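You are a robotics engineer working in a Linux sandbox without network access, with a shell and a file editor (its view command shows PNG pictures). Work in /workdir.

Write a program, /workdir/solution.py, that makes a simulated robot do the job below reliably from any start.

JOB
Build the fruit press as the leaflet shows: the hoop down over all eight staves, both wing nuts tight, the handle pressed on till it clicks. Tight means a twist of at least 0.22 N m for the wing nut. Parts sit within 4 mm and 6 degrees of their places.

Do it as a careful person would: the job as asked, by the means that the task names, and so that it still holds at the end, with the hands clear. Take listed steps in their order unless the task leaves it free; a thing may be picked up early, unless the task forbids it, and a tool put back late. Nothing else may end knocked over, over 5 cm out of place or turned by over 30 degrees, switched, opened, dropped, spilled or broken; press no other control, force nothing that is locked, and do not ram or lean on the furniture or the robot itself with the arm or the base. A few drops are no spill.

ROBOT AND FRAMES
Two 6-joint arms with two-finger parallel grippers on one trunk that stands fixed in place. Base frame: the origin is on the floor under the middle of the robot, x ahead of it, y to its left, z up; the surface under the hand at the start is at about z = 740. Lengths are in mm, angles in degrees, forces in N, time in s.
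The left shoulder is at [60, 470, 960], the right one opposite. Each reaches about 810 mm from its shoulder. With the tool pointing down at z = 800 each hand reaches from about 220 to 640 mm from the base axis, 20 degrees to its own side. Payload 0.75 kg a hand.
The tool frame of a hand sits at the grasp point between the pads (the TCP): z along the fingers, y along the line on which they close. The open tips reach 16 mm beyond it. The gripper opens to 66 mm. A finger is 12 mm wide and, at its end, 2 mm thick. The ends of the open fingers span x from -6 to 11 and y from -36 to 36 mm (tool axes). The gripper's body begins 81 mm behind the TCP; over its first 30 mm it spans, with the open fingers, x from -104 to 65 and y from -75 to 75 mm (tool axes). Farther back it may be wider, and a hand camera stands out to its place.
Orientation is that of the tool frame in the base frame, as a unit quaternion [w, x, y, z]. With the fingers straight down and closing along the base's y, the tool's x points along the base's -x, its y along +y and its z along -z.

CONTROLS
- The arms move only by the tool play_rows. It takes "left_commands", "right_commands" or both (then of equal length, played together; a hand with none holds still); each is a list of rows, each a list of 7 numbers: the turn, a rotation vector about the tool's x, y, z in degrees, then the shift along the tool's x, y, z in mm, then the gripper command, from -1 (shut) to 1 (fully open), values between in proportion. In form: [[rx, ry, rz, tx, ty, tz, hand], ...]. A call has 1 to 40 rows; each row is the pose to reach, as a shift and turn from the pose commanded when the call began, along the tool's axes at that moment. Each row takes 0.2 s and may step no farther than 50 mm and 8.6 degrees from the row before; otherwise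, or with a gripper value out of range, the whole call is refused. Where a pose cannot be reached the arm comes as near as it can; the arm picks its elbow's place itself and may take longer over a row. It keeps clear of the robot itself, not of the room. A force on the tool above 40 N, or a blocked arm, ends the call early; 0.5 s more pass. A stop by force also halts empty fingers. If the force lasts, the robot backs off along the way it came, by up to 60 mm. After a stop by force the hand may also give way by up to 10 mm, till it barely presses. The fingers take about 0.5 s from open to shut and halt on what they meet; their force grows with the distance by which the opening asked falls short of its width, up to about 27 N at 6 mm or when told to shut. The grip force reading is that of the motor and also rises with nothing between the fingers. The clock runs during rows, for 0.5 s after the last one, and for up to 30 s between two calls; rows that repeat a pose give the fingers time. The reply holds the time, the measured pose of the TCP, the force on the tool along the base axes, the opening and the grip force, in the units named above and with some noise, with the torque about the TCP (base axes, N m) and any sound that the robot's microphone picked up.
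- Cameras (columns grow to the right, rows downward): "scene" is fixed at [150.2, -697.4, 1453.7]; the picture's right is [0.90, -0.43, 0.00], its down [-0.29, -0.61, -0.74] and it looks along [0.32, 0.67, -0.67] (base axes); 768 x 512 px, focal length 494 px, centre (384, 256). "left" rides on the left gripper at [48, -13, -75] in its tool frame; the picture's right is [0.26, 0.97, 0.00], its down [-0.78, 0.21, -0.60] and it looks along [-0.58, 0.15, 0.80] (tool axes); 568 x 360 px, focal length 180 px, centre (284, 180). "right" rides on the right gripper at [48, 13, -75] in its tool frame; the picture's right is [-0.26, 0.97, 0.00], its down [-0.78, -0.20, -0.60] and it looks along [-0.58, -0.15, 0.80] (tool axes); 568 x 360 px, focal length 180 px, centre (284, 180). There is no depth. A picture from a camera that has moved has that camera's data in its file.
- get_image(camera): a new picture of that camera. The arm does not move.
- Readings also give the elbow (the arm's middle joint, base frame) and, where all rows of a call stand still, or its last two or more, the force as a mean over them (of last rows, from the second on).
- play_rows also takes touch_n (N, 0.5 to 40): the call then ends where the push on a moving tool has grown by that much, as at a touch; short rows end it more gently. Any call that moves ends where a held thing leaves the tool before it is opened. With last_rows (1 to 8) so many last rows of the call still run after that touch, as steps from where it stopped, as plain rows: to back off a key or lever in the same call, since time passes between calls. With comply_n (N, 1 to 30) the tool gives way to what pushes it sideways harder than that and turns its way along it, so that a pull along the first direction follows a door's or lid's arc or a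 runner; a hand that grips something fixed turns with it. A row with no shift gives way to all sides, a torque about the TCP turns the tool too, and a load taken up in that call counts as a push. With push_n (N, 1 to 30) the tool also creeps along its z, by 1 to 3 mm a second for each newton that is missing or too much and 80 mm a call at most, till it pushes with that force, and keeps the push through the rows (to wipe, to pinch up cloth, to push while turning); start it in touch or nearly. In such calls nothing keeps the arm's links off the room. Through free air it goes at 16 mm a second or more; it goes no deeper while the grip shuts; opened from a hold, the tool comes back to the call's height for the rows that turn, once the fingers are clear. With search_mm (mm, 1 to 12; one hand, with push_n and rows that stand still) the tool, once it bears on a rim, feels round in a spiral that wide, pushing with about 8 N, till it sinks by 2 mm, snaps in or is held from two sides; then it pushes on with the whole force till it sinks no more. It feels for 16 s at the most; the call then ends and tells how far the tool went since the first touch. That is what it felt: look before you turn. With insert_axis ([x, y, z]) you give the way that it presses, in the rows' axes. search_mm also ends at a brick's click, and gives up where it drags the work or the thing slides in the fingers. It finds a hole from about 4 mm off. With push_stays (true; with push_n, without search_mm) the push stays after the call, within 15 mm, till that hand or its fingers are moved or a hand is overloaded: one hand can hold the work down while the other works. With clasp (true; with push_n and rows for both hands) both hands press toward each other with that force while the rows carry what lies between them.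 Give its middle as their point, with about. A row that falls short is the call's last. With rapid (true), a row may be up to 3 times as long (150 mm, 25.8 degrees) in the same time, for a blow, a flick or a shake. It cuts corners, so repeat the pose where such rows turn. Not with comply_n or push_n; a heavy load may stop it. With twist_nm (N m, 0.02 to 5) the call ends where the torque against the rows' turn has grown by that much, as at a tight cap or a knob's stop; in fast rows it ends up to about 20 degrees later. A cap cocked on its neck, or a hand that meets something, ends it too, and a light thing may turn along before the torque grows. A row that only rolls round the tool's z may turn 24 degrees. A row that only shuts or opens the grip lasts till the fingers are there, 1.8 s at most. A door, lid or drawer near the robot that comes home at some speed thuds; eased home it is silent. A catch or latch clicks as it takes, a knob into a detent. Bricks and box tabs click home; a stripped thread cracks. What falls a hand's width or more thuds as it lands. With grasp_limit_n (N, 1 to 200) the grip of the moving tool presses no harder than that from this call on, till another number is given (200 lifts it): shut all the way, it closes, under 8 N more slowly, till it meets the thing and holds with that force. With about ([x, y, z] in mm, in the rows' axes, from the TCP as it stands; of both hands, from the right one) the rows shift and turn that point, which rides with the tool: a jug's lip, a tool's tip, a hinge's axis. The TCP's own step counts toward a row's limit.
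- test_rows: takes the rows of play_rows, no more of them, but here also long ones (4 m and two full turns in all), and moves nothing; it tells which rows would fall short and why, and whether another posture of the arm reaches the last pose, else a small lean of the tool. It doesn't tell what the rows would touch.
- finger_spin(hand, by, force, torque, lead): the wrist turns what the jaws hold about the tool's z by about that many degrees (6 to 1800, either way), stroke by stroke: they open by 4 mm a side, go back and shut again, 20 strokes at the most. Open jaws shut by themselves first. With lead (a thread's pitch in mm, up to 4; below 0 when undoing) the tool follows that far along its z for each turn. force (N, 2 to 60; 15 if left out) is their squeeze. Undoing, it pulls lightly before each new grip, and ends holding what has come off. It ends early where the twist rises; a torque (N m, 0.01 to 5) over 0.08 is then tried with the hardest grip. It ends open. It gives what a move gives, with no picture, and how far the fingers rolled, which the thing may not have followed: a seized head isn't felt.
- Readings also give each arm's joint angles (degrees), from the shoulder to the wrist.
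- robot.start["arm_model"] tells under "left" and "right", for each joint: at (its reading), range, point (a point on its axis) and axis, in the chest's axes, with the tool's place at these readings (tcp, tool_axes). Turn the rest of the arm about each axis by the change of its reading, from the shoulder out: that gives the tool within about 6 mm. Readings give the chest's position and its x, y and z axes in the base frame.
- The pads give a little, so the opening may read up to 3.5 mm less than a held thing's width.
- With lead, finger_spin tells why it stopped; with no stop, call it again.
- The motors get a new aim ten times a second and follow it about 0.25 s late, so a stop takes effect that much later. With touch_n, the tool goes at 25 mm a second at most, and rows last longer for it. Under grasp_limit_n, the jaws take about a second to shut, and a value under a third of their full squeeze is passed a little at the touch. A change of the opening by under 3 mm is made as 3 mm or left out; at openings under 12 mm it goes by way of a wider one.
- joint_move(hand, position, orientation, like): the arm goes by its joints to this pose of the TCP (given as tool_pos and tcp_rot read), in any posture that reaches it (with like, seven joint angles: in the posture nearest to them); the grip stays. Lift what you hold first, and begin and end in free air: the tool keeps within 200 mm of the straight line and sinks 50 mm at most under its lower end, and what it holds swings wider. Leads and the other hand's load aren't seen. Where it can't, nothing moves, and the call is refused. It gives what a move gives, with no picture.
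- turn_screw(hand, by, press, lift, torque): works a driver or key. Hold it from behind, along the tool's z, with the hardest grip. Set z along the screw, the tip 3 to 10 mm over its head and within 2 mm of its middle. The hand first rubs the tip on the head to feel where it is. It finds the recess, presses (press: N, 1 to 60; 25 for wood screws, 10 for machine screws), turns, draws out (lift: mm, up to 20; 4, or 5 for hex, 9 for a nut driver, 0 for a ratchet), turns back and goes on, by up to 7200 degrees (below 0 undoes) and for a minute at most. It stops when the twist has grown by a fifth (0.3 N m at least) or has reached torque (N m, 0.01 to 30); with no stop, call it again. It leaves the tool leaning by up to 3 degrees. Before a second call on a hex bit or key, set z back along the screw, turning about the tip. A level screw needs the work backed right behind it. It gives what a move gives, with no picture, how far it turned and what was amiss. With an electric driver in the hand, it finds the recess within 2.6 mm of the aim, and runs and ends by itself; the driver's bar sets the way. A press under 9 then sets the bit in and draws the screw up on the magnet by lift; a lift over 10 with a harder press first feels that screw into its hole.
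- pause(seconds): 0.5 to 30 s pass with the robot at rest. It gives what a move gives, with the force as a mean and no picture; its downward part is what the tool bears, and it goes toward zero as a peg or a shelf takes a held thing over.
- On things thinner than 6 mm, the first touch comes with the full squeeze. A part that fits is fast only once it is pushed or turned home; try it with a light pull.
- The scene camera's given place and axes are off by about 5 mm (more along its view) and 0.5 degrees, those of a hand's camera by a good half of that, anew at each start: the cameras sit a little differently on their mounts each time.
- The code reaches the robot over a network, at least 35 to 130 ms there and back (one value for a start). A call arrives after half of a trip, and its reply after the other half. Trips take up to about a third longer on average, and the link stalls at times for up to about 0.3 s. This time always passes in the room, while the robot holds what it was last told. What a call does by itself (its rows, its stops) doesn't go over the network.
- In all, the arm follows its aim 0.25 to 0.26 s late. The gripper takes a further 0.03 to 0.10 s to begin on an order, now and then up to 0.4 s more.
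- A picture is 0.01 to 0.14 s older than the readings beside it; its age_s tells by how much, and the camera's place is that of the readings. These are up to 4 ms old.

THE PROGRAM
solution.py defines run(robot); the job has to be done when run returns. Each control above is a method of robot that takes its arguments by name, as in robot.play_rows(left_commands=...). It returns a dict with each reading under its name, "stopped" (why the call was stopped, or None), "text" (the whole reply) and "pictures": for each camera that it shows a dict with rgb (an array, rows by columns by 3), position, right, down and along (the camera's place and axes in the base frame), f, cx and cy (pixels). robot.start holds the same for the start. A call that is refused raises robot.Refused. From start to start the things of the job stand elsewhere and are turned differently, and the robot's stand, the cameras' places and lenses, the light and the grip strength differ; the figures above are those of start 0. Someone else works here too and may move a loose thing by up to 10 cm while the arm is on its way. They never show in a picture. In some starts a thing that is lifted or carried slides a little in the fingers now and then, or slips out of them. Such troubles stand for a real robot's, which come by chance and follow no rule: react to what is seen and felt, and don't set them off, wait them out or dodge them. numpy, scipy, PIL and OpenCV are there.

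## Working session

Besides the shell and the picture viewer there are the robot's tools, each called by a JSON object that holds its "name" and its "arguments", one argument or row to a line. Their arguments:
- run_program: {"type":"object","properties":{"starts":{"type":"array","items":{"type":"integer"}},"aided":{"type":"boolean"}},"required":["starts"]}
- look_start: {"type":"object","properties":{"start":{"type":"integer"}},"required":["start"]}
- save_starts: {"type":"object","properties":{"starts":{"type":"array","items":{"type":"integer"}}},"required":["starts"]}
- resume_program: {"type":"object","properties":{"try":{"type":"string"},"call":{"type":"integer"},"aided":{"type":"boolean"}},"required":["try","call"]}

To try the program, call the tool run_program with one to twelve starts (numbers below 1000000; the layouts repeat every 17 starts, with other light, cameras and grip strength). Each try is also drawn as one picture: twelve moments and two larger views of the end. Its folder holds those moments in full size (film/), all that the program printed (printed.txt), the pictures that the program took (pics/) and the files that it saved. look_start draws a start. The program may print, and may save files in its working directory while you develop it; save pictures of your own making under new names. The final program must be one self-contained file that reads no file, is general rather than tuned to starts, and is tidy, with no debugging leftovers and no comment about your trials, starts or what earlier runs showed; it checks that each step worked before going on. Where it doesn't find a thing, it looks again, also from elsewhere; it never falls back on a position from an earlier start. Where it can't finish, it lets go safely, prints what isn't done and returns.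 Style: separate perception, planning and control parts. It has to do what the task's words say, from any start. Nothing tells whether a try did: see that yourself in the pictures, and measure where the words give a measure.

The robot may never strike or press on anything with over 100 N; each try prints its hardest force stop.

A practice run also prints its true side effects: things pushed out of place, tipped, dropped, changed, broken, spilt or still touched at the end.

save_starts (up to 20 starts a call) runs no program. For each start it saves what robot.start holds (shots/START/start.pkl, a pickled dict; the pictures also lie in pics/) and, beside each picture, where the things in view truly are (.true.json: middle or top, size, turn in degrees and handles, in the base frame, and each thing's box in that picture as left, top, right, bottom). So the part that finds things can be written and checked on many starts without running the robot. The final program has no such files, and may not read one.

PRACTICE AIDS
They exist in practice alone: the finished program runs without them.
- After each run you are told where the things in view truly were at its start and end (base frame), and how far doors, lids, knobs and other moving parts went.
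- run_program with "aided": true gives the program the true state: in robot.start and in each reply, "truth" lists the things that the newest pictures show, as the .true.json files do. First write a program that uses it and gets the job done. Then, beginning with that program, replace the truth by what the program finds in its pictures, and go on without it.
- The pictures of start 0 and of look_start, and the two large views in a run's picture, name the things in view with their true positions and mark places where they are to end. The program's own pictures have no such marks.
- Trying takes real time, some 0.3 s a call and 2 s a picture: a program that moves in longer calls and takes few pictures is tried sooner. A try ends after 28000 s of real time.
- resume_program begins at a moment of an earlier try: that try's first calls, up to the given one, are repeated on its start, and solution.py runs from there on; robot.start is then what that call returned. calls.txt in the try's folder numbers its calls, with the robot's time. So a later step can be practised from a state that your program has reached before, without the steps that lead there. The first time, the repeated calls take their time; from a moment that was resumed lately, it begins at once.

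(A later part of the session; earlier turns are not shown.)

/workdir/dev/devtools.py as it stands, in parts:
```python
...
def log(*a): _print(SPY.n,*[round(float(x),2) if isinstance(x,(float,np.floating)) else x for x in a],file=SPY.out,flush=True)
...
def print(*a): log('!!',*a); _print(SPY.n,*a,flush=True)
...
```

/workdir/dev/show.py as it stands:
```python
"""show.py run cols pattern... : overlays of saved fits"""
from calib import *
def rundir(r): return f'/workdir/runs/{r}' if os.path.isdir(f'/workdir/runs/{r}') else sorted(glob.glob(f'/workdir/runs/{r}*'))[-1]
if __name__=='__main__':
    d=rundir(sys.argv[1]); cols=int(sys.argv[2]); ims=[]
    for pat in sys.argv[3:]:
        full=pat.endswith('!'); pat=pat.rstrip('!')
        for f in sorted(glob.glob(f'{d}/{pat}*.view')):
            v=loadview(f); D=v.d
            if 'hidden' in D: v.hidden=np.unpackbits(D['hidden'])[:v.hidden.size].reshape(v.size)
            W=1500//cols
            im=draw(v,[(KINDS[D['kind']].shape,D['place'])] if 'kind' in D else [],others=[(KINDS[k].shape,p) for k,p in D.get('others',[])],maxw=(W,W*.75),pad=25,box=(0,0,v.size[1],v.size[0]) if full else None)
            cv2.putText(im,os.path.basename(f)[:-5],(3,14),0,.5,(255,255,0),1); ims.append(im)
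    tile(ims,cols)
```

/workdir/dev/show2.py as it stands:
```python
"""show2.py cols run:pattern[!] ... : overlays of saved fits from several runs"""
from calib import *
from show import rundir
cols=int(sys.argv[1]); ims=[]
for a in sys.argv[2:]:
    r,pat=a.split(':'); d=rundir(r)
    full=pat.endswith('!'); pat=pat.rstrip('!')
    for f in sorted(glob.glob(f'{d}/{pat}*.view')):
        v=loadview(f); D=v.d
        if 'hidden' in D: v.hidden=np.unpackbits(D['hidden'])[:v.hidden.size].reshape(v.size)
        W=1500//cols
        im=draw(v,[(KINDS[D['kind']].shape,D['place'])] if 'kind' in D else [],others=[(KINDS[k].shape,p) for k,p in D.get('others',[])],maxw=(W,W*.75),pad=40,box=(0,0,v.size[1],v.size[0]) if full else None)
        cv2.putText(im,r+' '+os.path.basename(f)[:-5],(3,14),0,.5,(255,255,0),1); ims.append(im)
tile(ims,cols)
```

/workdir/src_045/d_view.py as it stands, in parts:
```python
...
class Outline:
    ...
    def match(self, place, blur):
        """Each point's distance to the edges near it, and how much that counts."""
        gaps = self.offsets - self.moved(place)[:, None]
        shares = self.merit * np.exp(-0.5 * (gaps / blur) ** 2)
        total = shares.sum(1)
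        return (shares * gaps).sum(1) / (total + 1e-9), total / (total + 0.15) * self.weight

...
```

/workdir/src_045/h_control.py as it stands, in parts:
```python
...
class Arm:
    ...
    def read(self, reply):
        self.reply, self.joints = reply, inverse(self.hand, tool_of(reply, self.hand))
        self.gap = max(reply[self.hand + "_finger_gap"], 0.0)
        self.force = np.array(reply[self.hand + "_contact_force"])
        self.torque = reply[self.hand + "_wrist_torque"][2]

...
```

View /workdir/runs/045_start77/film.png

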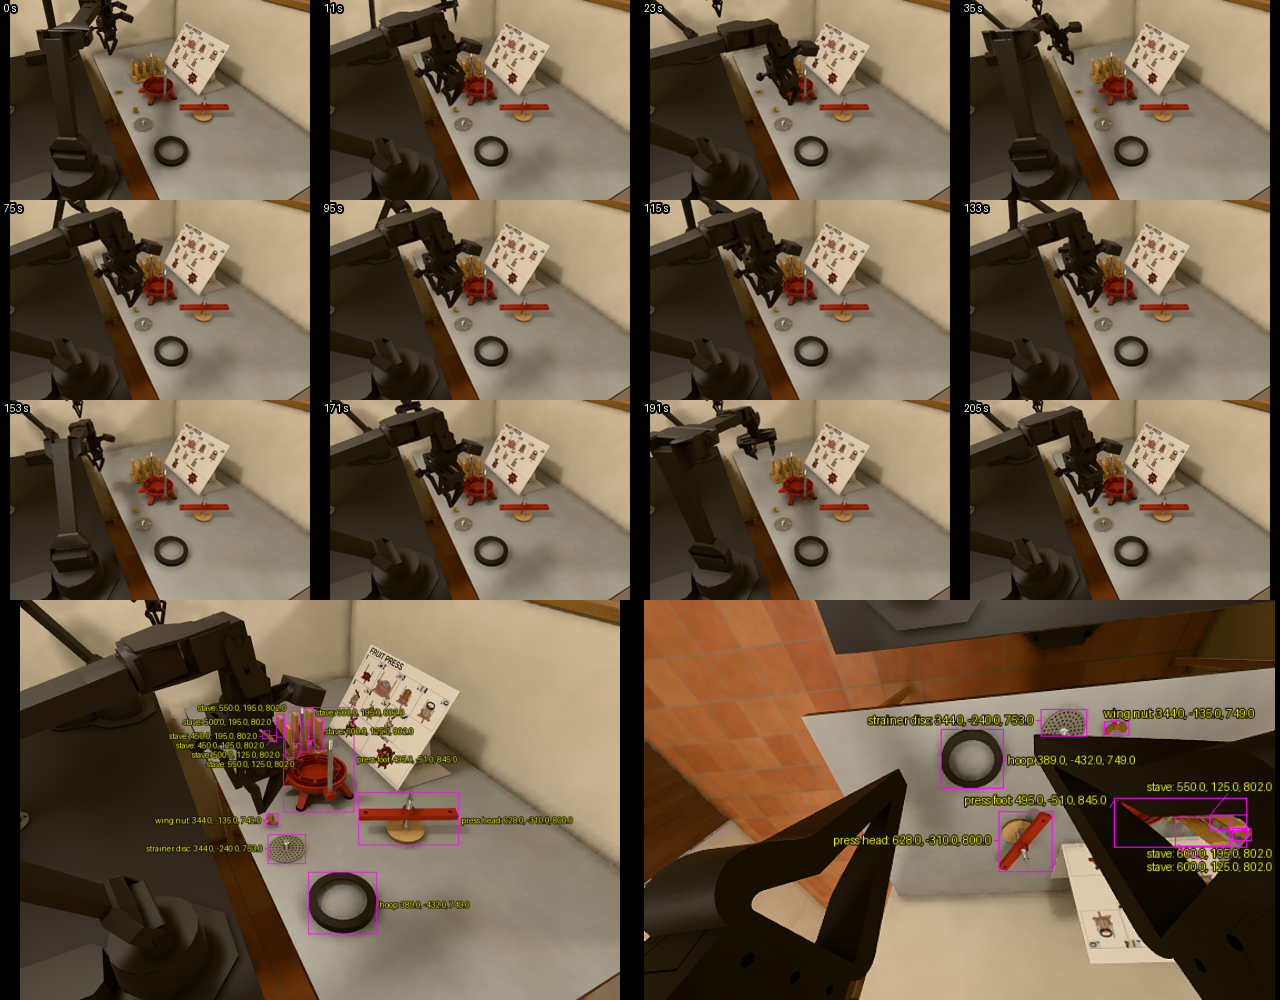

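```bash
cd /workdir; awk '$1>=45 && $1<=53' runs/045_start77/log.txt | grep "step to" | cut -c1-120; echo; for f in runs/04[1235]_start*/log.txt; do grep -A3 "!! Trying again: stopped.*left the tool" $f | grep -m2 "step to" | head -1 | sed "s|^|$(echo $f | cut -d/ -f2) |" | cut -c1-70; done; echo; awk '$1>=26' runs/045_start75/log.txt | grep "GRASP nut\|LEAVE None\|LEFT nut\|!!\|find nut\|grip 0" | awk '$1<140 || $1>660' | cut -c1-165
```

```text
45   step to [304.9  49.7 757.3] miss [ 0.7 -0.6 -0.5] F [ 2.5 -2.7 -4.5] gap 40.6
46   step to [304.9  49.7 767.3] miss [ 0.6  0.3 -0.4] F [ 3.5 -3.3 -4.4] gap 40.6
47   step to [304.9  49.7 779.3] miss [ 0.9  0.5 -0.3] F [ 2.4 -2.8 -4. ] gap 40.6
51   step to [302.5  80.1 929.4] miss [ 1.9 -1.9  8.7] F [ 3.9 -4.4 -0.7] gap 0.0

041_start32 78   step to [324.6  21.5 812.5] miss [ 2.8 -4.5 11.8] F [
042_start42 916   step to [ 295.7   64.8 1033. ] miss [-1.9  0.7  9.2]
042_start44 633   step to [ 392.6 -301.8  824.4] miss [3.2 2.6 6.2] F 
043_start51 860   step to [527.8 165.1 886. ] miss [ 2.7 -2.5 14.4] F 
043_start65 120   step to [ 504.5 -259.2  820.2] miss [ 5.   5.1 13.3]
045_start73 1261   step to [485.5 329.8 891.4] miss [ 3.2  0.9 10.2] F
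045_start74 743   step to [ 558.1 -359.9  958.4] miss [ 1.9 -1.6 10.2]
045_start77 51   step to [302.5  80.1 929.4] miss [ 1.9 -1.9  8.7] F [

27 find nut 12 (array([425.3, 140.9, 749.1]), 29, 90, [([419.0, 134.0, 749.0], 27.0, 90)])
27 find nut 12 (array([ 701.7, -119.3,  749.1]), 173, 90, [([692.0, -129.0, 749.0], 171.0, 90)])
27 == GRASP nut left body 10 15 cost 0.69 open 39 [425.3 140.9 749.1]
40   grip 0 11.9
43 == LEAVE None cost 20.26 open 39 [381.4 109.1 749.1]
62 == LEFT nut [384.3 120.1 749. ] -171 [([380.0, 113.0, 749.0], -173.0, 90)] foot [([494.0, -58.0, 845.0], -85.0, 0)]
62 == GRASP nut left rolled -65 41 cost 4.26 open 48 [384.3 120.1 749. ]
73   grip 0 16.2
77 !! Trying again: the fingers did not get the nut.
79 == GRASP nut left rolled 75 41 cost 3.34 open 48 [385.1 121.3 749. ]
82 !! Trying again: the nut is not where it was.
97 find nut 6 (array([388.4,  99.9, 751. ]), 74, 0, [([383.0, 92.0, 751.0], -108.0, 0)])
97 == GRASP nut left tips 0 41 cost 0.0 open 65 [388.4  99.9 751. ]
108   grip 0 40.5
111 == LEAVE None cost 0.73 open 65 [425. 360. 740.]
128 == LEFT nut [425.8 360.5 751. ] -107 [([424.0, 352.0, 751.0], -108.0, 0)] foot [([494.0, -58.0, 845.0], -85.0, 0)]
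139   grip 0 6.5
671 == GRASP nut right rough 55 24.91 cost 10.31 open 49 [ 701.7 -119.3  749.1]
676 !! Trying again: the nut is not where it was.
683 find nut 2 (array([ 650.4, -142.7,  749. ]), 178, 90, [([644.0, -149.0, 749.0], 178.0, 90)])
683 == GRASP nut right rough 30 22.96 cost 1.26 open 47 [ 650.4 -142.7  749. ]
694   grip 0 11.1
697 == LEAVE None cost 1.04 open 47 [ 494.5 -219.5  749. ]
712 !! Trying again: stopped in row 1 (right hand): the force on the tool passed its limit at 40 N (the readings are from after the stop); the commanded pose is now 
728 find nut 6 (array([ 479.5, -227. ,  749. ]), 39, 90, [([471.0, -231.0, 749.0], 38.0, 90)])
728 == GRASP nut right rolled -65 41 cost 3.75 open 48 [ 479.5 -227.   749. ]
741   grip 0 0.0
745 !! Trying again: the fingers did not get the nut.
747 == GRASP nut right rolled 65 41 cost 4.93 open 48 [ 479.6 -227.   747.6]
750 !! Trying again: the nut is not where it was.
765 find nut 6 (array([ 454.1, -218.3,  748.1]), -22, 126, [([445.0, -224.0, 748.0], -23.0, 125)])
765 == GRASP nut right tips -115 41 cost 2.45 open 51 [ 454.1 -218.3  748.1]
776   grip 0 40.5
779 == LEAVE None cost 17.6 open 65 [ 459.3 -214.9  749.1]
797 == LEFT nut [ 459.  -226.3  749. ] -23 [([451.0, -231.0, 749.0], -24.0, 90)] foot [([359.0, -6.0, 845.0], -86.0, 0)]
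797 == GRASP nut right rolled 65 41 cost 3.63 open 48 [ 459.  -226.3  749. ]
809   grip 0 0.0
813 !! Trying again: the fingers did not get the nut.
815 == GRASP nut right rolled -45 41 cost 6.82 open 48 [ 461.  -225.   748.5]
818 !! Trying again: the nut is not where it was.
833 find nut 6 (array([ 427.4, -210.8,  749. ]), -96, 90, [([419.0, -216.0, 749.0], -97.0, 90)])
833 == GRASP nut right rolled -45 41 cost 5.82 open 48 [ 427.4 -210.8  749. ]
841 !! Trying again: the fingers do not get round the nut.
843 == GRASP nut right rolled 55 41 cost 6.67 open 48 [ 426.7 -209.1  747.4]
854   grip 0 0.0
858 !! Trying again: the fingers did not get the nut.
860 == GRASP nut right rolled -55 41 cost 5.47 open 48 [ 429.  -209.   748.7]
863 !! Trying again: the nut is not where it was.
878 find nut 6 (array([ 472.9, -193.6,  749. ]), 177, 90, [([464.0, -197.0, 749.0], -7.0, 90)])
878 !! Stopped, because the nut could not be put in its place. Not done: the wing nuts, the handle.
```

```bash
cd /workdir/dev; cat > t_nutstat.py <<'EOF'
import re,glob,collections,sys
S=collections.defaultdict(collections.Counter); R=[]
for f in sorted(glob.glob('/workdir/runs/04[1-9]_start*/log.txt')+glob.glob('/workdir/runs/05*_start*/log.txt')):
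    L=open(f).read().split('\n'); cur=None
    for l in L:
        m=re.match(r'(\d+) == GRASP nut (\w+) (\w+) (-?\d+) .*open (\d+)',l)
        if m: cur=(m[3],int(m[4]),m[1],m[5]); gap=None; continue
        if not cur: continue
        g=re.match(r'\d+ +grip 0 ([\d.]+)',l)
        if g: gap=g[1]
        if '== LEAVE' in l: S[cur[0]]['ok']+=1; R.append((cur,'ok',gap,f.split('/')[3])); cur=None
        elif '!!' in l: k=l.split('again: ')[-1][:28]; S[cur[0]][k]+=1; R.append((cur,k,gap,f.split('/')[3])); cur=None
for k in S: print(k,dict(S[k]))
for c,k,g,r in R:
    if c[0]=='rolled' and ('ok' in k or 'fingers' in k): print(r[2:],c[2],'lean',c[1],'open',c[3],k[12:22] or k,g,end=' | ')
EOF
python3 t_nutstat.py
```

```text
tips {'ok': 171, 'the nut is not where it was.': 8, 'the nut lies otherwise than ': 16, 'stopped in row 4 (left hand)': 1, 'the fingers did not get the ': 1}
rolled {'the nut is not where it was.': 5, 'ok': 28, 'the arm fell short of a pose': 3, 'the nut lies otherwise than ': 14, 'stopped in row 1 (right hand': 1, 'the fingers did not get the ': 6, 'the fingers do not get round': 1}
body {'ok': 5}
wing {'the fingers did not get the ': 1, 'the nut lies otherwise than ': 1}
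rough {'ok': 4, 'the nut is not where it was.': 2, 'the fingers did not get the ': 1}
1_start21 46 lean -135 open 48 ok 40.3 | 1_start21 83 lean 65 open 48 ok 40.3 | 1_start21 153 lean 75 open 48 ok 40.3 | 1_start24 58 lean 75 open 48 ok 40.3 | 1_start25 75 lean -65 open 51 ok 40.4 | 1_start31 97 lean 75 open 48 ok 40.5 | 2_start41 96 lean 75 open 48 ok 40.5 | 2_start41 163 lean 75 open 48 ok 40.5 | 2_start42 73 lean -65 open 51 ok 40.3 | 2_start42 964 lean 75 open 48 ok 40.6 | 2_start48 97 lean 75 open 48 ok 40.3 | 3_start51 874 lean -105 open 51 ok 40.4 | 3_start51 910 lean 75 open 51 ok 40.4 | 3_start52 108 lean 75 open 48 ok 40.3 | 3_start53 27 lean 75 open 48 ok 40.3 | 3_start55 27 lean 75 open 48 ok 40.4 | 3_start55 96 lean 75 open 48 ok 40.4 | 3_start57 64 lean -65 open 48 ok 40.3 | 3_start58 63 lean 75 open 48 ok 40.3 | 3_start58 714 lean 75 open 48 ok 40.3 | 3_start59 74 lean -65 open 51 ok 40.3 | 3_start65 163 lean 75 open 48 ok 40.3 | 5_start68 849 lean -65 open 48 ok 40.4 | 5_start70 101 lean 65 open 48 did not ge 0.0 | 5_start70 165 lean -65 open 48 ok 40.3 | 5_start72 27 lean -65 open 48 did not ge 0.0 | 5_start72 49 lean 75 open 48 ok 40.3 | 5_start72 111 lean 75 open 48 ok 40.3 | 5_start74 61 lean 75 open 48 ok 40.4 | 5_start75 62 lean -65 open 48 did not ge 16.2 | 5_start75 728 lean -65 open 48 did not ge 0.0 | 5_start75 797 lean 65 open 48 did not ge 0.0 | 5_start75 833 lean -45 open 48 do not get None | 5_start75 843 lean 55 open 48 did not ge 0.0 | 5_start76 59 lean 75 open 48 ok 40.3 | 
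```

```bash
cd /workdir; p(){ awk -v a=$2 -v b=$3 '$1>=a && $1<=b' runs/045_start$1/log.txt | grep -v "checkpoint\|track nut 0.[0-4]" | cut -c1-125; echo; }; p 75 728 742; p 72 27 39; p 70 101 113; cd dev; python3 show2.py 3 045_start75:0733_nut 045_start72:0032_nut 045_start70:0105_nut; ls ../runs/045_start75/07[23]*nut* ../runs/045_start72/003*nut* ../runs/045_start70/010*nut*
```

```text
728 find nut 6 (array([ 479.5, -227. ,  749. ]), 39, 90, [([471.0, -231.0, 749.0], 38.0, 90)])
728 == GRASP nut right rolled -65 41 cost 3.75 open 48 [ 479.5 -227.   749. ]
730 track nut 0.72 98 moved [ 0.2  0.  -1.3] [-0.  -0.   0.5]
730 track nut 0.56 98 moved [ 0.3 -0.3 -0.7] [ -0.1   0.2 -10.3]
730 track nut 0.51 81 moved [-1.1  2.  -0.7] [ -0.    0.  -16.9]
731   step to [ 490.1 -235.8  765.7] miss [ 3.  -1.9  1.9] F [1.8 0.8 1.3] gap 47.8
732   step to [ 490.1 -235.8  765.7] miss [ 0.1 -1.2 -0.9] F [1.8 1.2 0.8] gap 47.8
733 track nut 0.74 116 moved [-0.1 -0.1 -0.2] [-0.   0.  -0.2]
734   step to [ 484.6 -232.1  752.1] miss [1.1 0.1 1.2] F [1.2 0.5 2.5] gap 47.8
735   step to [ 483.4 -231.3  749.1] miss [1.1 0.2 0.5] F [1.7 0.1 1.2] gap 47.8
736   step to [ 482.2 -230.4  746.1] miss [-0.9  0.3 -0. ] F [1.1 0.1 1.3] gap 47.8
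737   step to [ 481.  -229.6  743.1] miss [-0.2 -0.2  2.5] F [-4.7 -2.8  4.9] gap 47.5
738   step to [ 481.  -229.6  743.1] miss [-0.2 -0.2  2.5] F [-5.3 -3.3  5.9] gap 47.2
739   step to [ 481.  -229.6  743.1] miss [-0.1 -0.1  2.5] F [-5.8 -4.3  8.4] gap 47.0
741   grip 0 0.0

27 find foot 12 (array([514.2,  -4.3, 845.5]), 88, 0, [([495.0, -9.0, 845.0], -92.0, 0)])
27 errors {'left': array([ 0.7,  0.9, -0.5, -3.2,  0.7,  0.9, -1.7,  0.3,  2.6,  1.2,  1.4, -0.6]), 'right': array([-0.2,  0.
27 find foot 12 (array([509.8, -10. , 845.5]), 88, 0, [([495.0, -9.0, 845.0], -92.0, 0)])
27 errors {'left': array([ 0.7,  0.9, -0.5, -3.2,  0.7,  0.9, -1.7,  0.4,  2.4,  1.2,  1.6, -0.5]), 'right': array([-0.2,  0.
27 find rack 12 (array([529.8, 259.8, 795.8]), 88, 0, [([529.0, 260.0, 753.0], -92.0, 0)])
27 find head 12 (array([ 559.9, -278.9,  800.5]), 133, 0, [([558.0, -281.0, 800.0], 133.0, 0)])
27 find hoop 12 (array([ 350.1, -412.5,  749. ]), -5, 0, [([348.0, -414.0, 749.0], -89.0, 0)])
27 find handle 12 (array([666.9, 116.6, 751.5]), 172, 0, [([668.0, 113.0, 751.0], 172.0, 0)])
27 find nut 12 (array([423.2, 153.1, 749.1]), 138, 90, [([423.0, 152.0, 749.0], 138.0, 90)])
27 find nut 12 (array([366.6, 230.5, 749.1]), 169, 90, [([368.0, 231.0, 749.0], 169.0, 90)])
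27 find disc 12 (array([ 318.2, -211.8,  753. ]), 0, 0, [([319.0, -209.0, 753.0], -127.0, 0)])
27 ===== STEP lay_out_nuts
27 == GRASP nut left rolled -65 41 cost 5.41 open 48 [366.6 230.5 749.1]
30 track nut 0.67 107 moved [-0.3  3.4 -1.4] [ 0.   0.1 -0.2]
30 track nut 0.51 108 moved [-0.5  4.4 -0.1] [-0.   0.3  9.9]
31   step to [366.7 247.5 765.7] miss [-1.1  1.6  0.2] F [-2.8  2.1  2.5] gap 48.0
32 track nut 0.71 126 moved [-0.2 -0.3  0.3] [-0.1  0.  -0.1]
33   step to [366.9 240.7 752.4] miss [0.1 0.8 0.6] F [-2.9  2.   3.4] gap 48.0
34   step to [367.  239.2 749.4] miss [0.7 0.  0. ] F [-2.3  1.9  3.4] gap 48.0
35   step to [367.1 237.7 746.4] miss [-0.2 -0.3  0.5] F [-3.2  3.1  2.5] gap 48.0
36   step to [367.2 236.3 743.5] miss [0.5 0.3 1.9] F [-5.1  6.  10.8] gap 48.3
38   grip 0 0.0

101   step to [ 376.1 -247.3  815.3] miss [ 0.9  0.4 -0.6] F [ 2.2  2.7 -3.2] gap 65.4
101 == GRASP nut right rolled 65 41 cost 4.21 open 48 [ 442.  -251.9  748.8]
104 track nut 0.75 97 moved [ 1.1 -0.   1.1] [ 0.1 -0.1 -0.5]
104 track nut 0.76 91 moved [ 1.3 -0.2 -0.3] [-0.  -0.   1.3]
104 track nut 0.68 97 moved [ 1.1 -0.3  1.7] [-0.3 -0.1  3.2]
104 track nut 0.56 92 moved [ 1.1 -0.4  1.8] [-0.   0.   6.3]
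105   step to [ 430.  -248.   767.8] miss [-0.6  0.7  1.2] F [-2.4 -2.2  1.6] gap 48.6
106 track nut 0.76 115 moved [ 0.1 -0.   0.2] [0.  0.1 0.4]
106 track nut 0.76 107 moved [ 0.2 -0.4 -0.7] [-0.   0.1  0.8]
106 track nut 0.66 115 moved [-0.  -0.9  1.3] [-0.2 -0.   1.5]
107   step to [ 436.2 -250.6  754.5] miss [-0.9  0.   1.2] F [-2.3 -1.3  2.3] gap 48.6
108   step to [ 437.6 -251.1  751.5] miss [-0.  -0.2  0.4] F [-4.  -1.2  2.7] gap 48.6
109   step to [ 438.9 -251.6  748.5] miss [-0.  -0.  -0.5] F [-2.9 -2.7  2.3] gap 48.6
110   step to [ 440.3 -252.2  745.5] miss [-0.9  0.9  2. ] F [-9.8 -3.8 10.1] gap 47.9
112   grip 0 0.0

../runs/045_start70/0104_nut.view
../runs/045_start70/0106_nut.view
../runs/045_start72/0030_nut.view
../runs/045_start72/0032_nut.view
../runs/045_start75/0722_nut.view
../runs/045_start75/0730_nut.view
../runs/045_start75/0733_nut.view
```

```bash
cd /workdir && ls && wc -l src/*.py
```

```text
dev
pics
runs
shots
solution.py
src
src_041
src_042
src_043
src_045
start0
v
   164 src/a_geometry.py
   113 src/b_shapes.py
   291 src/c_parts.py
   253 src/d_view.py
    91 src/e_track.py
   134 src/e_where.py
   465 src/f_plan.py
   273 src/h_control.py
   425 src/i_hands.py
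   166 src/j_job.py
  2375 total
```

```bash
cd /workdir && cat src/j_job.py
```

```text
# =============================================================================
# The job's steps
# =============================================================================


class Job:
    """The steps of the leaflet, after those that bring the work within reach."""

    def __init__(self, robot):
        self.hands, self.vain_pulls = Hands(robot), []
        self.steps = [(self.find_parts, "finding the parts"), (self.lay_out_nuts, "laying out the nuts"),
                      (self.draw_foot, "drawing the foot near"), (self.fit_disc, "the strainer disc"),
                      (self.fit_staves, "the staves"), (self.fit_hoop, "the hoop"), (self.fit_head, "the head"),
                      (self.fit_nuts, "the wing nuts"), (self.fit_handle, "the handle")]

    def one(self, name):
        return self.hands.all(name)[0]

    def run(self):
        try:
            while self.steps:
                self.persist(self.steps[0][0])
                self.steps.pop(0)
            print("The press is built.")
        except Unfinished as reason:
            print(f"Stopped, because {reason}. Not done: {', '.join(name for _, name in self.steps)}.")
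        for arm in self.hands.arms.values():
            try:
                if arm.load:
                    self.hands.let_go(arm)
                self.hands.park(arm)
            except Trouble as trouble:
                print(f"The {arm.hand} hand stays where it is: {trouble}.")

    def persist(self, step):
        for _ in range(4):
            try:
                return step()
            except Trouble as trouble:
                print(f"Trying again: {trouble}.")
                self.hands.recover()
        raise Unfinished("a step failed four times")

    def find_parts(self):
        hands, middle = self.hands, np.array([480.0, 0.0, TABLE_Z + 130])
        for arm in hands.arms.values():
            arm.find_mount()
            arm.jump(inverse(arm.hand, parked(arm.hand)))
        hands.things, views = [], hands.survey()
        for doubts in ({"shifts": 5.0, "turns": 3.0}, {}):
            foot = find(KINDS["foot"], views, [], **doubts)
            errors = foot and calibrate(views, foot)
        if not errors:
            raise Trouble("the foot is not seen well enough")
        for hand in HANDS:
            hands.arms[hand].errors = errors[hand]
        hands.things, hands.front = [foot], table_front(views)
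        for name in ("rack", "head", "hoop", "handle", "nut", "nut", "disc"):
            kind = KINDS[name].laden([(STAVE, slot) for slot in RACK_SLOTS if name == "rack"])
            thing = find(kind, views, hands.things) or hands.search(kind, hands.things, middle, views)
            thing.kind = KINDS[name]
            hands.things.append(thing)
            for slot in slots(thing) if name == "rack" else ():
                hands.things.append(Thing(KINDS["stave"], slot[0].place))
                hands.things[-1].put(slot[0].place, thing, slot[0].entry)
        for thing in hands.things:
            thing.doubt = 2.0 if thing.seat else 6.0

    def put_aside(self, thing, sides, path):
        """Stands a thing off the foot's path, where one of these hands can take it; tells whether that worked."""
        hands = self.hands
        places = [berth for hand in sides for group in handy_places(
            thing, hand, hands.others(thing), hands.front, UPRIGHT, swept(path)) for berth in group]
        try:
            hands.bring(thing, places)
        except OutOfReach:
            return False
        return True

    def lay_out_nuts(self):
        """Stands one nut up on either side, while things can still be handed across the middle of the table."""
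        path = [(*spot, yaw) for y in (-60, 40) for yaw in (60, 90, 120)
                for spot in np.linspace(planar(self.one("foot").place)[:2], (STATION[0], y), 5)]
        for hand, nut in zip(HANDS, sorted(self.hands.all("nut"), key=lambda nut: -nut.centre[1])):
            self.put_aside(nut, [hand], path)

    def draw_foot(self):
        """Draws the foot to where both its posts can be reached from above."""
        hands, foot, rack = self.hands, self.one("foot"), self.one("rack")
        fixed = [rack, *hands.all("stave")]
        for _ in range(10):
            plan = plan_draw(foot, fixed, hands.others(foot, *fixed), nearest_hand(rack.centre), hands.front,
                             self.vain_pulls)
            if not plan:
                return
            stance, path, in_the_way = plan
            for thing in in_the_way:
                sides = [nearest_hand(thing.centre)] if thing.name == "nut" else HANDS
                if not self.put_aside(thing, sides, [*path, STATION]):
                    fixed.append(thing)
            if not in_the_way:
                self.vain_pulls.append(stance)
                hands.draw(foot, stance, path)
                if norm(planar(foot.place) - path[0]) > 9:
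                    self.vain_pulls.clear()

    def fit_disc(self):
        disc = self.one("disc")
        self.hands.bring(disc, berths(disc.kind, self.one("foot"), shift(z=FLOOR_Z), WALL_TOP - FLOOR_Z))

    def fit_staves(self):
        """Fills every other pocket first, the far ones before the near ones."""
        hands, foot = self.hands, self.one("foot")
        shoulder = SHOULDER[nearest_hand(self.one("rack").centre)]
        ring = pockets(foot)
        for k in sorted(range(8), key=lambda k: (k % 2, -norm(ring[k][0].place[:3, 3] - shoulder))):
            def effort(stave):
                holds = all_holds(stave.kind)
                cost = plan_transfer(stave, ring[k], list, hands.others(stave), holds, holds, np.inf)[0]
                return min(cost, 100) - norm(stave.centre - shoulder) / 40

            if not any(ring[k][0].holds(stave) for stave in hands.all("stave")):
                loose = [stave for stave in hands.all("stave") if stave.seat is not foot]
                hands.bring(min(loose, key=effort), ring[k])

    def fit_hoop(self):
        foot = self.one("foot")
        self.hands.bring(self.one("hoop"), [Berth(foot, rot_z(22.5) @ same @ shift(z=HOOP_Z), 15) for same in turns(8)])

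    def fit_head(self):
        """Holds the head so that the hand's camera sees both posts."""
        head = self.one("head")
        posts = berths(head.kind, self.one("foot"), shift(z=SHOULDER_Z - BAR_LOW), POST_TOP - SHOULDER_Z)
        holds = all_holds(head.kind, lambda grasp: grasp.name == "along" and 0 <= grasp.lean <= 30)
        self.hands.bring(head, posts, holds)

    def fit_nuts(self):
        hands, head = self.hands, self.one("head")
        upright = [grasp for grasp in KINDS["nut"].grasps if grasp.name == "tips" and abs(grasp.lean) <= 15]
        for x in (POST_X, -POST_X):
            post = [Berth(head, shift(x, 0, POST_TOP - SHOULDER_Z + BAR_LOW - 5) @ same, 5) for same in turns(18)]
            hand = nearest_hand(post[0].place[:3, 3])
            nut = min(hands.all("nut"), key=lambda nut: (not post[0].holds(nut), nut.seat is head,
                                                         norm(nut.centre - SHOULDER[hand])))
            if not post[0].holds(nut):
                hands.bring(nut, post, {(hand, grasp): abs(grasp.lean) / 2 for grasp in upright})
            if not nut.fast:
                hands.travel(hands.arms[hand], outward(hand, nut.place[:3, 3] + 45 * UP, roll=-75))
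                hands.screw(hands.arms[hand], nut)

    def fit_handle(self):
        """Prefers to hold the handle with the camera over it; from underneath it is seen end on."""
        hands, handle, head = self.hands, self.one("handle"), self.one("head")
        if handle.seat is not head:
            for arm in hands.arms.values():
                arm.heard = ""
            holds = {hold: cost + max(hold[1].lean - 10, 0) for hold, cost in all_holds(handle.kind).items()}
            hands.bring(handle, berths(handle.kind, head, shift(z=PEG_TOP - 14), 14), holds)
        if not hands.clicked:
            hands.press(handle)


def run(robot):
    Job(robot).run()
```

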